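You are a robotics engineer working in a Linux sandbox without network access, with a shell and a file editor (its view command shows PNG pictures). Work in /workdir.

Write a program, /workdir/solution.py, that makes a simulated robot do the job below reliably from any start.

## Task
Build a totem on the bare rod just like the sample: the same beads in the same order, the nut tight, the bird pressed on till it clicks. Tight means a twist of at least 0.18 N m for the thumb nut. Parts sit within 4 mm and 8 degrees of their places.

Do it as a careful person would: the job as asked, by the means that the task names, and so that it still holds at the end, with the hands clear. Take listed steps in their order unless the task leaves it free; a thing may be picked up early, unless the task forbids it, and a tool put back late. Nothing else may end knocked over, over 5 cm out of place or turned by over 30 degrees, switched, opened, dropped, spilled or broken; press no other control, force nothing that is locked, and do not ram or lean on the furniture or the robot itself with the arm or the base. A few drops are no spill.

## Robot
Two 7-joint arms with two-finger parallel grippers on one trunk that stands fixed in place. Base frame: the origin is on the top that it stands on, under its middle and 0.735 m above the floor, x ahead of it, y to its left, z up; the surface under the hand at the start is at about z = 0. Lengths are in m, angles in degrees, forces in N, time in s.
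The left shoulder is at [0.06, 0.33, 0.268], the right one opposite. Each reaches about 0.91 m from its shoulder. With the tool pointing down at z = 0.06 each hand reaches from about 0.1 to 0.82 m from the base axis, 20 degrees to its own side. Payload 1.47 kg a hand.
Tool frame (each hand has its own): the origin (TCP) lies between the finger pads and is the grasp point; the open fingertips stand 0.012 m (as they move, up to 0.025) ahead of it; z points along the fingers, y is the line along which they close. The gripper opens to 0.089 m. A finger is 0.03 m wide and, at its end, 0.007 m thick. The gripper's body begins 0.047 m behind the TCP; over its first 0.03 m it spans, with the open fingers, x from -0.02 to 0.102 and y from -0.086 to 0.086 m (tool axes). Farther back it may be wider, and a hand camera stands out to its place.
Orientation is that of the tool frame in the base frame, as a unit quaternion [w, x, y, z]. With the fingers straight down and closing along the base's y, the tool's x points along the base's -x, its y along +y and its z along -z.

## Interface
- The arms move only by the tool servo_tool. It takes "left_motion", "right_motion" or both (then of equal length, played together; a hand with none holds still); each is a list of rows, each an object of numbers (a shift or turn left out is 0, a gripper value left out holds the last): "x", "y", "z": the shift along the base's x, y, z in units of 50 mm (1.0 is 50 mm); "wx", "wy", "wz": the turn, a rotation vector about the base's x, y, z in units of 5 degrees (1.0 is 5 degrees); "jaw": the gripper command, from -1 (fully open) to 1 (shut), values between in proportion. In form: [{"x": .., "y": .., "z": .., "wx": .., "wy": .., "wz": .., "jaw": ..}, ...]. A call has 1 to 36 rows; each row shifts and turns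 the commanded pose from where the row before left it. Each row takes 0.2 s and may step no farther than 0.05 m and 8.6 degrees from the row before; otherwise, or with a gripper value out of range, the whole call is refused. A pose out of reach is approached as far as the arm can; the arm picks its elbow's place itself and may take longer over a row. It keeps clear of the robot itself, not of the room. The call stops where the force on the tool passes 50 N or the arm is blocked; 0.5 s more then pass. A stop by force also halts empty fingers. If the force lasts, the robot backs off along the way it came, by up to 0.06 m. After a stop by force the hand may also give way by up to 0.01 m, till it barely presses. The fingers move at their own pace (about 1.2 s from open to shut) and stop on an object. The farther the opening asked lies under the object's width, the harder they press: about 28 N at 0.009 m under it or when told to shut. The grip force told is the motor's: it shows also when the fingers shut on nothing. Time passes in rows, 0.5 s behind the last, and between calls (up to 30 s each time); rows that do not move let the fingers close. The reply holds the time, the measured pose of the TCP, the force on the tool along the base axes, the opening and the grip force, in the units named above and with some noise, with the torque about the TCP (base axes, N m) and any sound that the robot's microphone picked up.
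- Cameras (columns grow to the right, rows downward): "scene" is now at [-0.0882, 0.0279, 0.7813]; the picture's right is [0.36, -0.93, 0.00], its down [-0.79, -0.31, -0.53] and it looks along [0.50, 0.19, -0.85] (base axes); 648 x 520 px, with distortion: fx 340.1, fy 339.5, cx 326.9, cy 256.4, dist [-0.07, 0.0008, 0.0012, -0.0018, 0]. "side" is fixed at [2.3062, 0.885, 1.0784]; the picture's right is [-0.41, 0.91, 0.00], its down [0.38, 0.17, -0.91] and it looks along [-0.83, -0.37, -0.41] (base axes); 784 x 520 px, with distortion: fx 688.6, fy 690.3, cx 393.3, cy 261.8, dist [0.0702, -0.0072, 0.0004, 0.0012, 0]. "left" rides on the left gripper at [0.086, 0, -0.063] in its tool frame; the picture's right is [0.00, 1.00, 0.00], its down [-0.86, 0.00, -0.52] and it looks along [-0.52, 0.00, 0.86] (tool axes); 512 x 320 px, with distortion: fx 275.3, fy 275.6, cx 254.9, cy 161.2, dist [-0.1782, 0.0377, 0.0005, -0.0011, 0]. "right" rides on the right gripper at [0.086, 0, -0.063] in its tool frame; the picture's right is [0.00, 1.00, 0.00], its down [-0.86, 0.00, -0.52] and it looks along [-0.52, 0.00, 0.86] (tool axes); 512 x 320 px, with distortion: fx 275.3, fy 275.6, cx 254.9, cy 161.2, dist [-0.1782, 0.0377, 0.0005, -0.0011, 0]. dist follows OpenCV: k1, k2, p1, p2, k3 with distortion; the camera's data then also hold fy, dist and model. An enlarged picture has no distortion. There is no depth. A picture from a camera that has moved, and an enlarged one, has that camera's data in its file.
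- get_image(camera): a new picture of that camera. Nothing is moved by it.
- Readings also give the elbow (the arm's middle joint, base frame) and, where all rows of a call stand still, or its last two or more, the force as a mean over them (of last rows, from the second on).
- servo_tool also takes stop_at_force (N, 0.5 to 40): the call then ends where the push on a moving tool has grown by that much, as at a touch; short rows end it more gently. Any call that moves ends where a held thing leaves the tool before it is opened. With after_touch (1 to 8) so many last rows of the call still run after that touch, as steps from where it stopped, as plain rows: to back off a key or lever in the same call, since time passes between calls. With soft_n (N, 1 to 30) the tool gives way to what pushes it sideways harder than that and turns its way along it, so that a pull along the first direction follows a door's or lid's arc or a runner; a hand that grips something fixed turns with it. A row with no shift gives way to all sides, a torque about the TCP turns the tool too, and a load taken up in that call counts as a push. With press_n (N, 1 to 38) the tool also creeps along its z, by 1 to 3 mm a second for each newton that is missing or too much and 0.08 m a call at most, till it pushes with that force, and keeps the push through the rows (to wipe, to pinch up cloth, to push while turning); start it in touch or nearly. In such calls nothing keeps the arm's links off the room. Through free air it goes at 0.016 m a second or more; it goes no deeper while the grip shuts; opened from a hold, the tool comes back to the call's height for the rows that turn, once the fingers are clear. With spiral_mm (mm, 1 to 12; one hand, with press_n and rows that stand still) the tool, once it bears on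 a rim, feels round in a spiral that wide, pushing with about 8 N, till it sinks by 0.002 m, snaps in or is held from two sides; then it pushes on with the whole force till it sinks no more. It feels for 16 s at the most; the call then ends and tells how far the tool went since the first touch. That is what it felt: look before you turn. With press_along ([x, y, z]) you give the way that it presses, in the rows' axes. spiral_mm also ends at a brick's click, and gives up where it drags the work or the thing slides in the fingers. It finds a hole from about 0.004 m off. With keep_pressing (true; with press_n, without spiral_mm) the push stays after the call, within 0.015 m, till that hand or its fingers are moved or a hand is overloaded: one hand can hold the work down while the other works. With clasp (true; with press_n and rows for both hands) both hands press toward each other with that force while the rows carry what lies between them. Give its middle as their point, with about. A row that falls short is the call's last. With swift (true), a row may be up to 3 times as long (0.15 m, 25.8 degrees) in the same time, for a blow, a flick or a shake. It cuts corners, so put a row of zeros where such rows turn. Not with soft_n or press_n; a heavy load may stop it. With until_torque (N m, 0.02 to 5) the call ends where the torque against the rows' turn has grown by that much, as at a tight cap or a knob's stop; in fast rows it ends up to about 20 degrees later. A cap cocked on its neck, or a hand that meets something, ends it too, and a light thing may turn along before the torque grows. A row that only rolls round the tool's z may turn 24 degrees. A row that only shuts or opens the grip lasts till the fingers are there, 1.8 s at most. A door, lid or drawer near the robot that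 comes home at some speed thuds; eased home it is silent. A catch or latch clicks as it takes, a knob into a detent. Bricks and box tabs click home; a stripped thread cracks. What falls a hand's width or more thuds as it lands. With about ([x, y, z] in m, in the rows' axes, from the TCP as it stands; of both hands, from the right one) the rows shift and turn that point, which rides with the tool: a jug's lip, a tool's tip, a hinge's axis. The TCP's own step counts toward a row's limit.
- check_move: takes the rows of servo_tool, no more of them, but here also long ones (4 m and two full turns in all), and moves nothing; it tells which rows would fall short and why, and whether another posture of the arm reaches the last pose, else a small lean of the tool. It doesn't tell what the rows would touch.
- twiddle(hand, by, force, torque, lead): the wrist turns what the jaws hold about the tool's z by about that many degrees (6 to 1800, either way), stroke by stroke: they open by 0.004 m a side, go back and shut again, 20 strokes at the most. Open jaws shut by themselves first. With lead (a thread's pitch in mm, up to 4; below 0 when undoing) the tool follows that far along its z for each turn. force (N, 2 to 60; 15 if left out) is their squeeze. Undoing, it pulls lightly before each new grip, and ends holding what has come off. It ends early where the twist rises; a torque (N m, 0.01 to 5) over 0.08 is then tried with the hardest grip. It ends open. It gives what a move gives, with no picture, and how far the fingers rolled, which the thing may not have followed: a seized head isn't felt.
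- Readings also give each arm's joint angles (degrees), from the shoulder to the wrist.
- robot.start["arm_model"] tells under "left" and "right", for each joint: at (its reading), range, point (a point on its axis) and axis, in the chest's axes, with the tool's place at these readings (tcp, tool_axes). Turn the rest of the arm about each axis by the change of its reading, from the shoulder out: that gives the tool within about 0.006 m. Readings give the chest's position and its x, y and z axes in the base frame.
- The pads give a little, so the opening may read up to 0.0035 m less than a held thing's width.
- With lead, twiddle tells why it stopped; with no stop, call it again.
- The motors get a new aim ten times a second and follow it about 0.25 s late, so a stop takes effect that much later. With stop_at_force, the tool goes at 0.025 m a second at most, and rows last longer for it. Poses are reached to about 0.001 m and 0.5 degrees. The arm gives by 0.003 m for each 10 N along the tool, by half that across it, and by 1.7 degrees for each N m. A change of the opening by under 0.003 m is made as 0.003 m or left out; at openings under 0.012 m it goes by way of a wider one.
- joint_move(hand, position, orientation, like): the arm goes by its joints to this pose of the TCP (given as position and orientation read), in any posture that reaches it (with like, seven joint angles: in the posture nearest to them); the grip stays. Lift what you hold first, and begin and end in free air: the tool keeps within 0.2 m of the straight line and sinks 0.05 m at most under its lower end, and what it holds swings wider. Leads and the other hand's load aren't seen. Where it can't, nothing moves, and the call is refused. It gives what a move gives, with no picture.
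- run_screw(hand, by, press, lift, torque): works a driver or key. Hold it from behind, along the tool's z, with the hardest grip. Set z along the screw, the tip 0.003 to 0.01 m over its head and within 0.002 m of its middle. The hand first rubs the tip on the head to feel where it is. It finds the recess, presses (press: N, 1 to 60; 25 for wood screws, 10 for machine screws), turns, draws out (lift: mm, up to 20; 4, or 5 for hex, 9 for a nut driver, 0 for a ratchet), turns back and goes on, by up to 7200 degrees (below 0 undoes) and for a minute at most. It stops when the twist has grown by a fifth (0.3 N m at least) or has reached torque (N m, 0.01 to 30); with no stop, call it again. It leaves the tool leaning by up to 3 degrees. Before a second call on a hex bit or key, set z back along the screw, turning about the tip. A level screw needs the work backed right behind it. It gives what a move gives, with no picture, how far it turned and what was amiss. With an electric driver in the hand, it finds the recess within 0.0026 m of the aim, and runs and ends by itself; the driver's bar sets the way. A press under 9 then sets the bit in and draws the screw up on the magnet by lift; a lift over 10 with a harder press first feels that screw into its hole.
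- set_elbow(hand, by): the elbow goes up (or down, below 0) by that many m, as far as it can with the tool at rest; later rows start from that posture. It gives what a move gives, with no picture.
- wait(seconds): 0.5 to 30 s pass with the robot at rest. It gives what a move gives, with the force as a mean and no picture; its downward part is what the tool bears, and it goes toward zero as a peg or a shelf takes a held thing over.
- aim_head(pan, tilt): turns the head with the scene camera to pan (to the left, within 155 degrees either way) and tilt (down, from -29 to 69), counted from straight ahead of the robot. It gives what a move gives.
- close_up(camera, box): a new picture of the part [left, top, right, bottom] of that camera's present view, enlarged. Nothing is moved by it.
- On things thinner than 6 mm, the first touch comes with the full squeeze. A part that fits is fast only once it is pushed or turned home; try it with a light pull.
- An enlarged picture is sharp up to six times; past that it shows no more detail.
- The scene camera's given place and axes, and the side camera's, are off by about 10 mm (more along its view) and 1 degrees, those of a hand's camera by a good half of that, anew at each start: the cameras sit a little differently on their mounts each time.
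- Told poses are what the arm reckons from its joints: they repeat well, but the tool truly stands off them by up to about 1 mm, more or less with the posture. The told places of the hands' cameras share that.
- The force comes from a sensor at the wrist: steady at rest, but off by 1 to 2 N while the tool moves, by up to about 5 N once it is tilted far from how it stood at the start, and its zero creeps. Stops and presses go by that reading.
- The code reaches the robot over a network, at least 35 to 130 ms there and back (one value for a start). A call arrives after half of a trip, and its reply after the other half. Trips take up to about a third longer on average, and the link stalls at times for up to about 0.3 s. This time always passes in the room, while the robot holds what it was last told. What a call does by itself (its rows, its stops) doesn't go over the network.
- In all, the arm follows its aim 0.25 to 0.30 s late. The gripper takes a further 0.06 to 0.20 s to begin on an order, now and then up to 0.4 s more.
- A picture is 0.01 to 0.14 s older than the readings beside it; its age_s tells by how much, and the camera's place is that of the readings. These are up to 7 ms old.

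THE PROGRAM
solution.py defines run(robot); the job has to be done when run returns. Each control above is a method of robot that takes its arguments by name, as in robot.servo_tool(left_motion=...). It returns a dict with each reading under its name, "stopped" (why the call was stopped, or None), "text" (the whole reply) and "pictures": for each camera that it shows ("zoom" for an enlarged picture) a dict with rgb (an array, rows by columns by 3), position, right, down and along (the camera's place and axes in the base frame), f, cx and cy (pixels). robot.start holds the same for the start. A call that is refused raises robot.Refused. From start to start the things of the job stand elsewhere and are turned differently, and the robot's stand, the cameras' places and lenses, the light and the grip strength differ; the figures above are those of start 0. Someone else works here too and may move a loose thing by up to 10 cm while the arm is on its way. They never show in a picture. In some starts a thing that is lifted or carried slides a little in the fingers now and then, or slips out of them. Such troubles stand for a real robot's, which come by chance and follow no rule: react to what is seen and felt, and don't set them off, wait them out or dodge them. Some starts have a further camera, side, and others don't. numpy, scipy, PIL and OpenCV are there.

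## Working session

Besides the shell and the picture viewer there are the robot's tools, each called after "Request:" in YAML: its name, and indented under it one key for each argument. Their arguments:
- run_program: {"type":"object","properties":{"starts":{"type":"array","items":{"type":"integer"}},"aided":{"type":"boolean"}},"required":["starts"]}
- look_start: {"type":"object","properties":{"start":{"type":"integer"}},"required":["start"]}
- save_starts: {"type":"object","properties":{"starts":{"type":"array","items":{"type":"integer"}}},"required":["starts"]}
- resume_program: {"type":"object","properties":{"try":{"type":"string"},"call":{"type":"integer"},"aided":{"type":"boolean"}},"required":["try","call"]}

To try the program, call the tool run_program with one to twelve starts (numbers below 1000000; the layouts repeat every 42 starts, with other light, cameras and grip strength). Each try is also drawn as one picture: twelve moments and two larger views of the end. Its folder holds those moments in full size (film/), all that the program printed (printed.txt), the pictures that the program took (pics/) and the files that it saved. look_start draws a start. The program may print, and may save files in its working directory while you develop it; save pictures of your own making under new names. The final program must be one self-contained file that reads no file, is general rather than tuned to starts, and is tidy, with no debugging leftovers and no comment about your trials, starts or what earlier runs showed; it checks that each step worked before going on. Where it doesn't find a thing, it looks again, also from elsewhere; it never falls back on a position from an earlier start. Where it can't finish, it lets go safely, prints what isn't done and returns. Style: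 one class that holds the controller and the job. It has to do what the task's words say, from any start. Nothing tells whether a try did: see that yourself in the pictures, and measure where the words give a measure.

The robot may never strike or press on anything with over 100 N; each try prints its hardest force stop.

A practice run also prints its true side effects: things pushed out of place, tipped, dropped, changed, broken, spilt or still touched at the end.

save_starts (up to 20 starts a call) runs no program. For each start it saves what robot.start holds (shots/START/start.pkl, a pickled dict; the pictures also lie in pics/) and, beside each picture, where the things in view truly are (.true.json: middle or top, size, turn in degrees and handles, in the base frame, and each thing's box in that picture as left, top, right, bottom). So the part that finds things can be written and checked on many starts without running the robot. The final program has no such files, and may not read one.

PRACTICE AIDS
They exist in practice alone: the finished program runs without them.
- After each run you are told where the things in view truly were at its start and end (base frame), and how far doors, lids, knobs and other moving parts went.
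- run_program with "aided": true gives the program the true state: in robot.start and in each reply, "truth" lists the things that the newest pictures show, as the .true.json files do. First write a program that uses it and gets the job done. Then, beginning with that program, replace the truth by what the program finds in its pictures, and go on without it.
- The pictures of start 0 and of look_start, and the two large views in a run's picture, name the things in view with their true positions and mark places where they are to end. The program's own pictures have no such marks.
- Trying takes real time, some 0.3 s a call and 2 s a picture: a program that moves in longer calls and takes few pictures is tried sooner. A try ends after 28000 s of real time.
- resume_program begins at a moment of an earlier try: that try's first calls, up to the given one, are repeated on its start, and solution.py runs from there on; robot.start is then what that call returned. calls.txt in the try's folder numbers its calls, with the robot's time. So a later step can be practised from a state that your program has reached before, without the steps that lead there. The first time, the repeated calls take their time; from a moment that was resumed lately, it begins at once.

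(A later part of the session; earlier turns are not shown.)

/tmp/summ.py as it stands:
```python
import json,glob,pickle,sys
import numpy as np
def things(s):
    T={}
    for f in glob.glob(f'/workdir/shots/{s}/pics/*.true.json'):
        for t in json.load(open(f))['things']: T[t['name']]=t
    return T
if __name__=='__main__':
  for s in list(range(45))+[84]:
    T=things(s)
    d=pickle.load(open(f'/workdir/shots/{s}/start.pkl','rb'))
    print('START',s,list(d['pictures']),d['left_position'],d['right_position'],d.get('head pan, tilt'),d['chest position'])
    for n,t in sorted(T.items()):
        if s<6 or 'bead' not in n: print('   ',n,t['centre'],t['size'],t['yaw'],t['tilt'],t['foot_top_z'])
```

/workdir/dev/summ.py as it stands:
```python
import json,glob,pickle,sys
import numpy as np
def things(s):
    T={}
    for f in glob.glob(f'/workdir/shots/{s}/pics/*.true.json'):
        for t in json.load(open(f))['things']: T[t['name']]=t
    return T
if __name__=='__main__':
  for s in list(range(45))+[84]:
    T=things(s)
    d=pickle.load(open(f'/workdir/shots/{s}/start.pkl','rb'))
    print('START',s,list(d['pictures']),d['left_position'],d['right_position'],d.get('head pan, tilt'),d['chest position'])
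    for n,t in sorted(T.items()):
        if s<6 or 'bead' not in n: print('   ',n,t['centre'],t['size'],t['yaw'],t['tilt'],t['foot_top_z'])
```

View /tmp/m.png

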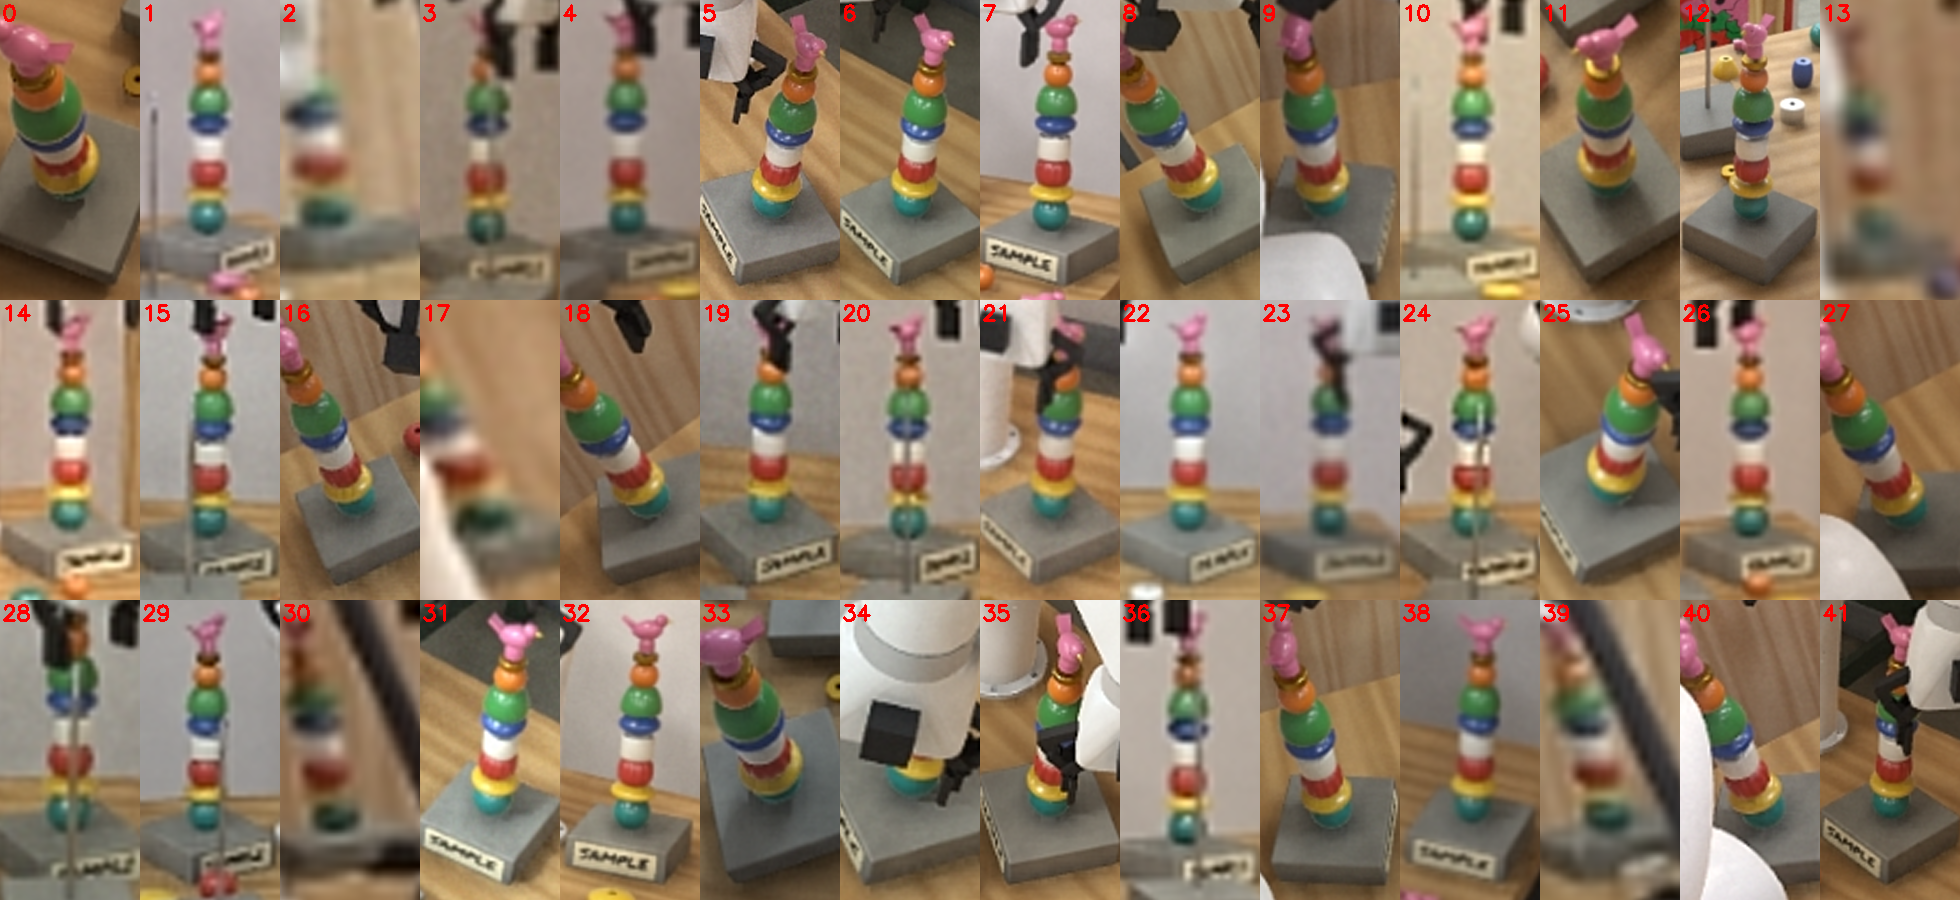

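Request:
look_start:
  start: 12

```text
t: 0.0
left_position: [0.4497, 0.4898, 0.329]
left_orientation: [-0.001, 0.0, 1.0, 0.0]
left_wrist_force: [0.0, 0.0, 0.0]
left_ft_torque: [0.0, 0.0, 0.0]
left_opening: 0.0888
left_grasp_force: 0.1
left_joint angles: [-54.1, -12.9, 28.1, 112.2, 6.1, 79.3, 152.3]
left_elbow: [0.068, 0.2991, 0.564]
right_position: [0.4621, 0.0165, 0.3625]
right_orientation: [0.0, 0.001, 1.0, 0.0]
right_wrist_force: [0.0, 0.0, 0.0]
right_ft_torque: [0.0, 0.0, 0.0]
right_opening: 0.0888
right_grasp_force: 0.0
right_joint angles: [33.7, 11.6, 8.3, 80.6, -1.7, 87.9, -138.0]
right_elbow: [0.147, -0.2631, 0.545]
chest position: [-0.0001, -0.0, 0.268]
chest axes: [[1.0, -0.0002, 0.0], [0.0002, 1.0, 0.0], [0.0, 0.0, 1.0]]
pictures: runs/004_start12/pics/000_scene.png, runs/004_start12/pics/000_right.png, runs/004_start12/pics/000_left.png, runs/004_start12/pics/000_side.png
```

```bash
cd /workdir; cat > dev/lay.py <<'E'
import sys; sys.path.insert(0,'/workdir/dev')
from summ import things
import numpy as np, cv2, pickle
W=270;k=240
tiles=[]
col={'ball':(0,150,150),'saucer':(230,200,0),'melon':(220,0,0),'drum':(200,200,200),'diamond':(0,0,255),'bell':(0,160,0),'berry':(255,120,0),'thumb':(130,90,0),'bird':(255,100,200),'barrel':(100,100,200),'cone':(200,200,100),'sample':(0,0,0),'totem':(90,90,90)}
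def px(p): return (int(W-(p[1]+0.38)*k), int(W-30-p[0]*k))
for s in range(42):
    T=things(s); im=np.full((W,W,3),255,np.uint8)
    d=pickle.load(open(f'/workdir/shots/{s}/start.pkl','rb'))
    for p in ((.06,.33),(.06,-.33),(0,0)): cv2.circle(im,px(p),int(.06*k),(150,150,150),1)
    for n,t in T.items():
        c=col[n.split()[0]]; p=np.array(t['centre'][:2]); a=np.radians(t['yaw'])
        if 'totem' in n:
            R=np.array([[np.cos(a),-np.sin(a)],[np.sin(a),np.cos(a)]])
            q=np.array([px(p+R@np.array(v)*.065) for v in ((1,1),(1,-1),(-1,-1),(-1,1))])
            cv2.polylines(im,[q],True,c,2 if 'sample' in n else 1)
        else: cv2.circle(im,px(p),int(t['size'][0]/2*k),c,-1)
    for h in('left','right'): cv2.drawMarker(im,px(d[h+'_position']),(255,0,0),cv2.MARKER_CROSS,10)
    cv2.putText(im,f"{s} n={len(T)} r={T.get('cone bead',{}).get('yaw')}",(2,14),0,.5,(255,0,0),1)
    cv2.rectangle(im,(0,0),(W-1,W-1),(0,0,0))
    tiles.append(im)
M=np.vstack([np.hstack(tiles[i*7:(i+1)*7]) for i in range(6)])
cv2.imwrite('/tmp/m.png',M[:,:,::-1])
E
python3 dev/lay.py
```

```text
(no output)
```

View /tmp/m.png

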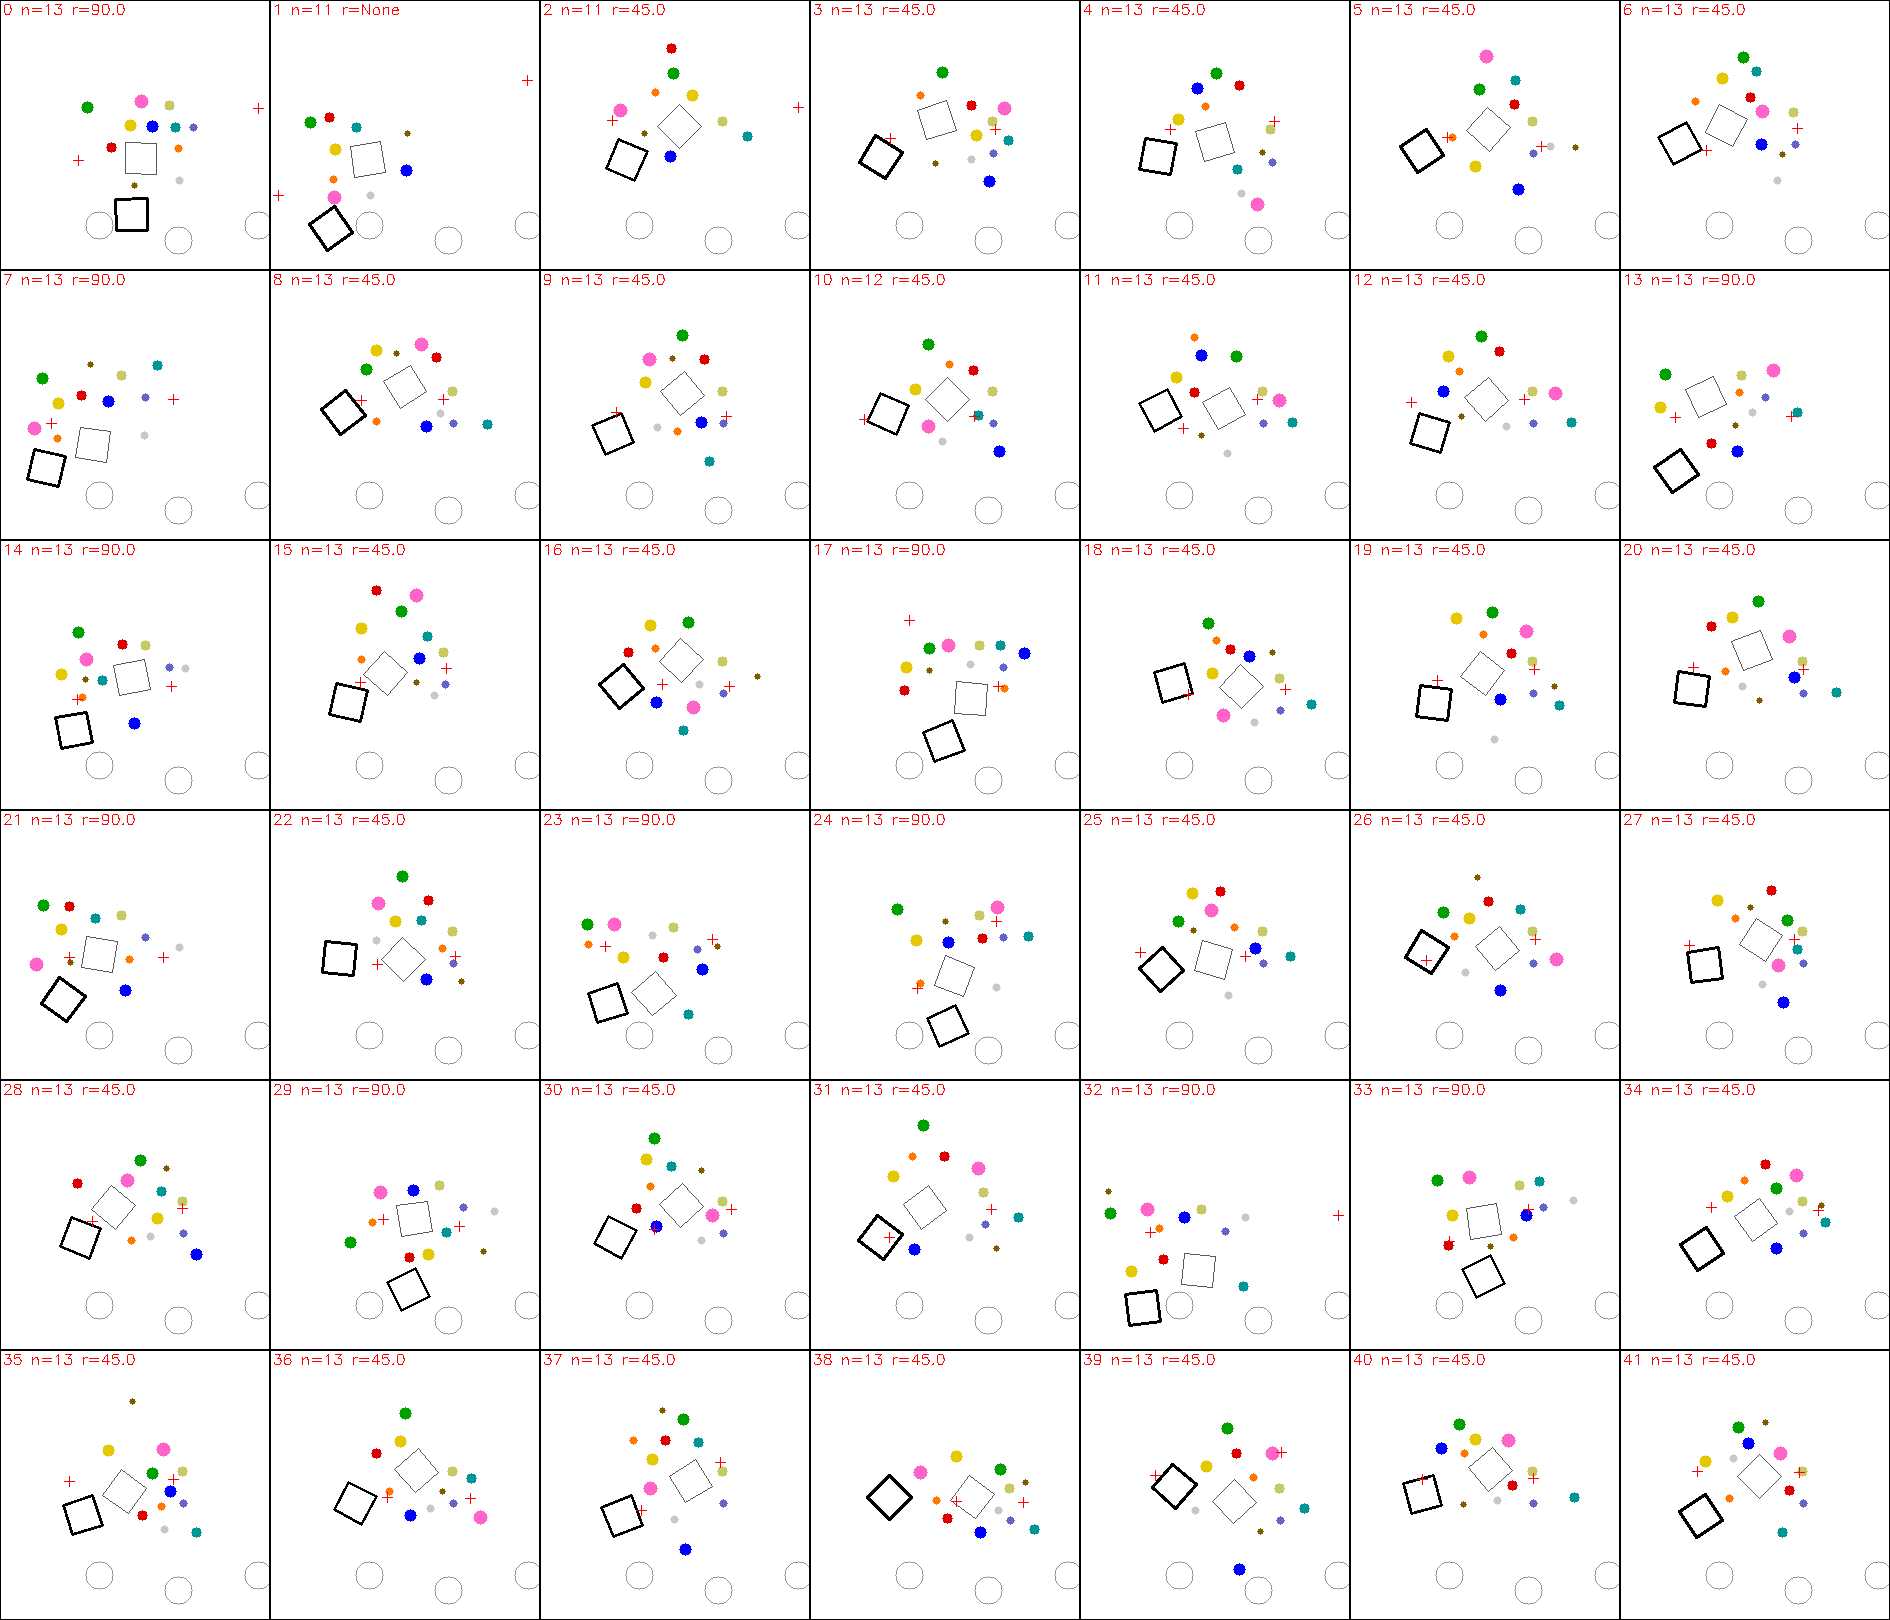

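View /workdir/runs/004_start12/pics/000_side.png

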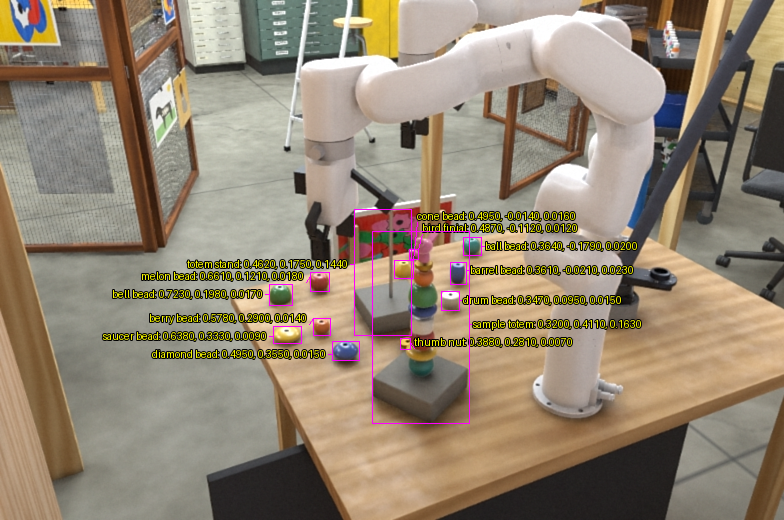

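```bash
cd /workdir; cat > solution.py <<'E'
import numpy as np, cv2, pickle
from scipy.spatial.transform import Rotation as Rot
def Rq(q): return Rot.from_quat([q[1],q[2],q[3],q[0]]).as_matrix()
def down(yaw=0,tilt=0):
    return Rot.from_euler('z',yaw,degrees=True).as_matrix()@Rot.from_euler('y',180-tilt,degrees=True).as_matrix()
class X:
    def __init__(s,robot):
        s.r=robot; s.last=robot.start; s.n=0
    def go(s,h,p,R=None,jaw=None,step=.04,**kw):
        p0=np.array(s.last[h+'_position']);R0=Rq(s.last[h+'_orientation'])
        if R is None:R=R0
        d=np.array(p)-p0; w=Rot.from_matrix(R@R0.T).as_rotvec(degrees=True)
        n=int(max(1,np.ceil(np.linalg.norm(d)/step),np.ceil(np.linalg.norm(w)/8)))
        row=dict(zip(('x','y','z','wx','wy','wz'),[*(d/n/.05),*(w/n/5)]))
        if jaw is not None: row['jaw']=jaw
        s.last=s.r.servo_tool(**{h+'_motion':[row]*n},**kw)
        print(h,np.round(p,4),s.last[h+'_position'],s.last[h+'_joint angles'],s.last['stopped'],list(s.last.get('pictures',{})),s.last['t'])
        return s.last
    def save(s,name,pic):
        cv2.imwrite(name+'.png',pic['rgb'][:,:,::-1]); pickle.dump((pic,{k:v for k,v in s.last.items() if k!='pictures'}),open(name+'.pkl','wb'))
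    def zoom(s,h,P,half,name):
        p=np.array(s.last[h+'_position']);R=Rq(s.last[h+'_orientation'])
        C=R@np.array([[0,-.8557,-.5174],[1,0,0],[0,-.5174,.8557]])
        q=C.T@(np.array(P)-p-R@np.array([.086,0,-.063]))
        x,y=q[:2]/q[2]; k=1-.178*(x*x+y*y)
        u,v=255+275*x*k,161+275*y*k
        r=s.r.close_up(camera=h,box=[int(u-half),int(v-half),int(u+half),int(v+half)])
        pic=r['pictures']['zoom']; print(name,u,v,{k:v for k,v in pic.items() if k!='rgb'},pic['rgb'].shape)
        s.save(name,pic)
    def campose(s,P,yaw,pitch,dist):
        R=down(yaw,pitch-31.2)
        a=R@np.array([-.5174,0,.8557])
        return np.array(P)-a*dist-R@np.array([.086,0,-.063]),R
def run(robot):
    x=X(robot)
    r=x.go('right',[.5,-.33,.42]); print(r['text']); print(r.keys())
    tip=[.339,.158,.275]
    x.go('right',*x.campose(tip,70,80,.22))
    r=robot.get_image(camera='right'); x.save('full1',r['pictures']['right']); print(r['text']); print(r.keys())
    x.zoom('right',tip,45,'tip')
    x.zoom('right',[.105,.196,.28],45,'stop')
    x.zoom('right',[.105,.196,.18],110,'sample')
    x.go('right',[.45,-.1,.42],down(40))
    B=[.576,.155,.012]
    x.go('right',*x.campose(B,45,0,.2))
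    x.zoom('right',B,60,'birdtop')
    x.zoom('right',[.472,.111,.015],60,'diamond')
    x.go('right',*x.campose(B,23,45,.2))
    x.zoom('right',B,60,'birdside')
    x.go('right',[.45,-.1,.42],down(40))
    N=[.226,.185,.007]
    x.go('right',*x.campose(N,100,40,.25))
    x.zoom('right',N,40,'nut')
    r=robot.get_image(camera='right'); x.save('full2',r['pictures']['right'])
    print(robot.check_move(right_motion=[dict(x=20)]))
E
```

```text
(no output)
```

```bash
cd /workdir; sed -i 's/campose(N,100,40,.25)/campose(N,100,45,.33)/' solution.py
```

```text
(no output)
```

Request:
run_program:
  starts: [0]

```text
start 0: the program crashed; ended at 6 s after 5 calls; force stops 0; side effects: none; picture: runs/005_start0/film.png
truly, at the start (base frame, m): totem stand middle [0.339, 0.158, 0.144], turned -91.0 degrees; ball bead middle [0.47, 0.013, 0.02], turned 29.0 degrees; saucer bead middle [0.477, 0.2, 0.009], turned 7.0 degrees; melon bead middle [0.387, 0.281, 0.018], turned 13.0 degrees; drum bead middle [0.248, -0.004, 0.015], turned -17.0 degrees; diamond bead middle [0.472, 0.111, 0.015], turned -104.0 degrees; bell bead middle [0.552, 0.381, 0.017], turned 34.0 degrees; berry bead middle [0.381, 0.002, 0.014], turned -138.0 degrees; thumb nut middle [0.226, 0.185, 0.007], turned -20.0 degrees; bird finial middle [0.576, 0.155, 0.012], turned 113.0 degrees; barrel bead middle [0.47, -0.06, 0.023], turned 90.0 degrees; cone bead middle [0.56, 0.04, 0.016], turned 90.0 degrees; sample totem middle [0.105, 0.196, 0.163], turned 91.0 degrees
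truly, at the end (base frame, m): totem stand middle [0.339, 0.158, 0.144], turned -91.0 degrees; ball bead middle [0.47, 0.013, 0.02], turned 29.0 degrees; saucer bead middle [0.477, 0.2, 0.009], turned 7.0 degrees; melon bead middle [0.387, 0.281, 0.018], turned 13.0 degrees; drum bead middle [0.248, -0.004, 0.015], turned -17.0 degrees; diamond bead middle [0.472, 0.111, 0.015], turned -104.0 degrees; bell bead middle [0.552, 0.381, 0.017], turned 34.0 degrees; berry bead middle [0.381, 0.002, 0.014], turned -138.0 degrees; thumb nut middle [0.226, 0.185, 0.007], turned -20.0 degrees; bird finial middle [0.576, 0.155, 0.012], turned 113.0 degrees; sample totem middle [0.105, 0.196, 0.163], turned 91.0 degrees; barrel bead middle [0.47, -0.06, 0.023], turned 90.0 degrees; cone bead middle [0.56, 0.04, 0.016], turned 90.0 degrees
0.9, -156.9] None [] 1.9
t: 1.9
left_position: [0.3326, 0.4179, 0.3586]
left_orientation: [0.0, 0.0, 1.0, 0.0]
left_wrist_force: [0.1, -0.3, -0.1]
left_ft_torque: [0.04, 0.01, 0.0]
left_opening: 0.0888
left_grasp_force: 0.0
left_joint angles: [53.6, -57.2, -37.9, 124.9, -32.1, 103.6, -157.6]
left_elbow: [-0.047, 0.529, 0.4609]
right_position: [0.4996, -0.331, 0.4196]
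right_orientation: [0.002, 0.001, 1.0, 0.001]
right_wrist_force: [-0.2, 0.1, -0.1]
right_ft_torque: [-0.02, -0.04, -0.01]
right_opening: 0.0888
right_grasp_force: 0.0
right_joint angles: [93.9, -29.6, -68.0, 89.4, -27.8, 100.9, -156.9]
right_elbow: [0.1172, -0.4538, 0.5329]
right joints allow a turn about the tool's z of: [350.0, -40.0]
chest position: [0.0, -0.0, 0.2679]
chest axes: [[1.0, 0.0, 0.0], [0.0, 1.0, 0.0], [0.0, 0.0, 1.0]]
head pan, tilt: [21.2, 57.9]
dict_keys(['stopped', 'text', 't', 'left_position', 'left_orientation', 'left_wrist_force', 'left_ft_torque', 'left_opening', 'left_grasp_force', 'left_joint angles', 'left_elbow', 'right_position', 'right_orientation', 'right_wrist_force', 'right_ft_torque', 'right_opening', 'right_grasp_force', 'right_joint angles', 'right_elbow', "right joints allow a turn about the tool's z of", 'chest position', 'chest axes', 'head pan, tilt', 'pictures'])
right [0.3005 0.0522 0.3366] [0.3015, 0.0524, 0.3372] [104.5, -47.8, -47.8, 147.8, -53.1, 25.3, -156.8] None [] 5.5
taken
dict_keys(['stopped', 'text', 'taken', 'pictures'])
tip 256.52589648348516 160.67768878673422 {'position': array([ 0.2657, -0.0451,  0.3138]), 'right': array([-9.378e-01,  3.469e-01,  2.000e-04]), 'down': array([0.0618, 0.1664, 0.9841]), 'along': array([ 0.3414,  0.923 , -0.1776]), 'f': 969.9, 'cx': 251.7, 'cy': 164.2, 'age_s': 0.018} (320, 512, 3)
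Traceback (most recent call last):
  File "solution.py", line 41, in run
    x.zoom('right',[.105,.196,.28],45,'stop')
    ~~~~~~^^^^^^^^^^^^^^^^^^^^^^^^^^^^^^^^^^^
  File "solution.py", line 27, in zoom
    r=s.r.close_up(camera=h,box=[int(u-half),int(v-half),int(u+half),int(v+half)])
Refused: 550 is not a number from 0 to 512
```

```bash
cd /workdir; python3 - <<'E'
s=open('solution.py').read()
s=s.replace("box=[int(u-half),int(v-half),int(u+half),int(v+half)]","box=[int(np.clip(a,0,b)) for a,b in zip([u-half,v-half*.625,u+half,v+half*.625],[512,320,512,320])]")
s=s.replace("    x.zoom('right',[.105,.196,.28],45,'stop')\n    x.zoom('right',[.105,.196,.18],110,'sample')\n","    x.go('right',*x.campose([.105,.196,.28],110,80,.25))\n    x.zoom('right',[.105,.196,.285],85,'stop')\n    x.zoom('right',[.105,.196,.18],170,'sample')\n")
s=s.replace("; print(r['text']); print(r.keys())","")
open('solution.py','w').write(s)
E
```

```text
(no output)
```

Request:
run_program:
  starts: [0]

```text
start 0: the program ran to its end; ended at 20 s after 18 calls; force stops 0; side effects: none; picture: runs/006_start0/film.png
truly, at the start (base frame, m): totem stand middle [0.339, 0.158, 0.144], turned -91.0 degrees; ball bead middle [0.47, 0.013, 0.02], turned 29.0 degrees; saucer bead middle [0.477, 0.2, 0.009], turned 7.0 degrees; melon bead middle [0.387, 0.281, 0.018], turned 13.0 degrees; drum bead middle [0.248, -0.004, 0.015], turned -17.0 degrees; diamond bead middle [0.472, 0.111, 0.015], turned -104.0 degrees; bell bead middle [0.552, 0.381, 0.017], turned 34.0 degrees; berry bead middle [0.381, 0.002, 0.014], turned -138.0 degrees; thumb nut middle [0.226, 0.185, 0.007], turned -20.0 degrees; bird finial middle [0.576, 0.155, 0.012], turned 113.0 degrees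; barrel bead middle [0.47, -0.06, 0.023], turned 90.0 degrees; cone bead middle [0.56, 0.04, 0.016], turned 90.0 degrees; sample totem middle [0.105, 0.196, 0.163], turned 91.0 degrees
truly, at the end (base frame, m): totem stand middle [0.339, 0.158, 0.144], turned -91.0 degrees; ball bead middle [0.47, 0.013, 0.02], turned 29.0 degrees; saucer bead middle [0.477, 0.2, 0.009], turned 7.0 degrees; melon bead middle [0.387, 0.281, 0.018], turned 13.0 degrees; drum bead middle [0.248, -0.004, 0.015], turned -17.0 degrees; diamond bead middle [0.472, 0.111, 0.015], turned -104.0 degrees; bell bead middle [0.552, 0.381, 0.017], turned 34.0 degrees; berry bead middle [0.381, 0.002, 0.014], turned -138.0 degrees; thumb nut middle [0.226, 0.185, 0.007], turned -20.0 degrees; bird finial middle [0.576, 0.155, 0.012], turned 113.0 degrees; sample totem middle [0.105, 0.196, 0.163], turned 91.0 degrees; barrel bead middle [0.47, -0.06, 0.023], turned 90.0 degrees; cone bead middle [0.56, 0.04, 0.016], turned 90.0 degrees
08.4, 'cx': 261.5, 'cy': 145.4, 'age_s': 0.024} (320, 512, 3)
sample 254.7424763471814 61.90656636313585 {'position': array([ 0.1893, -0.0357,  0.3218]), 'right': array([-0.9386, -0.3449, -0.0068]), 'down': array([-0.0648,  0.1569,  0.9855]), 'along': array([-0.3388,  0.9254, -0.1696]), 'f': 357.1, 'cx': 256.4, 'cy': 266.5, 'age_s': 0.047} (320, 512, 3)
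right [ 0.45 -0.1   0.42] [0.4502, -0.0993, 0.4206] [139.2, -42.3, -67.3, 84.2, -41.1, 109.4, -157.2] None [] 11.3
right [0.605  0.184  0.1136] [0.5019, -0.0053, 0.3179] [175.2, -53.3, -90.7, 63.2, -52.4, 114.9, -157.3] None [] 12.9
birdtop 299.93554603979743 212.83767406208202 {'position': array([ 0.4469, -0.0536,  0.3951]), 'right': array([-0.6608,  0.7505, -0.0074]), 'down': array([0.7   , 0.6199, 0.3545]), 'along': array([ 0.2706,  0.229 , -0.935 ]), 'f': 1112.1, 'cx': 67.9, 'cy': -55.7, 'age_s': 0.048} (320, 512, 3)
diamond 328.7154157829729 150.92203917896276 {'position': array([ 0.4469, -0.0536,  0.395 ]), 'right': array([-0.6607,  0.7506, -0.0075]), 'down': array([0.7   , 0.6197, 0.3548]), 'along': array([ 0.271 ,  0.2291, -0.9349]), 'f': 1109.0, 'cx': -53.1, 'cy': 205.7, 'age_s': 0.048} (320, 512, 3)
right [0.5366 0.1383 0.1128] [0.5307, 0.113, 0.148] [175.3, -73.5, -89.9, 83.9, -81.7, 86.4, -126.5] None [] 15.0
birdside 276.59655754525653 157.54261548310936 {'position': array([0.445 , 0.0712, 0.1952]), 'right': array([-0.4383,  0.8987, -0.0091]), 'down': array([0.6763, 0.3365, 0.6552]), 'along': array([ 0.5919,  0.281 , -0.7554]), 'f': 1152.4, 'cx': 164.5, 'cy': 175.8, 'age_s': 0.034} (320, 512, 3)
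right [ 0.45 -0.1   0.42] [0.4498, -0.1003, 0.4203] [148.4, -55.7, -58.3, 82.8, -54.4, 120.0, -148.9] None [] 17.7
right [0.2494 0.0524 0.1998] [0.2485, 0.0523, 0.1992] [156.4, -85.7, -66.1, 132.7, -72.8, 90.7, -168.2] None [] 20.1
nut 253.02062970429813 161.06493065338765 {'position': array([ 0.2662, -0.0444,  0.2391]), 'right': array([-0.9837, -0.1794,  0.003 ]), 'down': array([-0.1248,  0.6962,  0.7069]), 'along': array([-0.1289,  0.695 , -0.7073]), 'f': 1752.0, 'cx': 268.0, 'cy': 161.2, 'age_s': 0.028} (320, 512, 3)
{'stopped': None, 'text': 'right hand would fall short: row 1 (row 1: joint 7 at its end (1 is at the shoulder); short by 0.925 m and 0.0 degrees; no clear posture reaches the last pose from here)', 'right hand would fall short': 'row 1 (row 1: joint 7 at its end (1 is at the shoulder); short by 0.925 m and 0.0 degrees; no clear posture reaches the last pose from here)', 'pictures': {}}
```

```bash
cd /workdir; ls runs/006_start0 runs/006_start0/pics; cat runs/006_start0/calls.txt | cut -c1-150 | head -8; python3 - <<'E'
import cv2,numpy as np
d='runs/006_start0/'
n=['full1','tip','stop','sample','birdtop','diamond','birdside','nut','full2']
ims=[cv2.imread(d+a+'.png') for a in n]
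cv2.imwrite('/tmp/m.png',np.vstack([np.hstack(ims[i*3:i*3+3]) for i in range(3)]))
E
```

```text
runs/006_start0:
birdside.pkl
birdside.png
birdtop.pkl
birdtop.png
calls.txt
diamond.pkl
diamond.png
film
film.png
full1.pkl
full1.png
full2.pkl
full2.png
nut.pkl
nut.png
pics
printed.txt
sample.pkl
sample.png
solution.py
stop.pkl
stop.png
tip.pkl
tip.png

runs/006_start0/pics:
000_left.json
000_left.png
000_right.json
000_right.png
000_scene.json
000_scene.png
000_side.json
000_side.png
004_right.json
004_right.png
005_zoom.json
005_zoom.png
007_zoom.json
007_zoom.png
008_zoom.json
008_zoom.png
012_zoom.json
012_zoom.png
013_zoom.json
013_zoom.png
015_zoom.json
015_zoom.png
019_zoom.json
019_zoom.png
020_right.json
020_right.png
1 1.9 s servo_tool
2 5.5 s servo_tool
3 5.6 s get_image
4 5.7 s close_up
5 8.2 s servo_tool
6 8.3 s close_up
7 8.4 s close_up
8 11.3 s servo_tool
```

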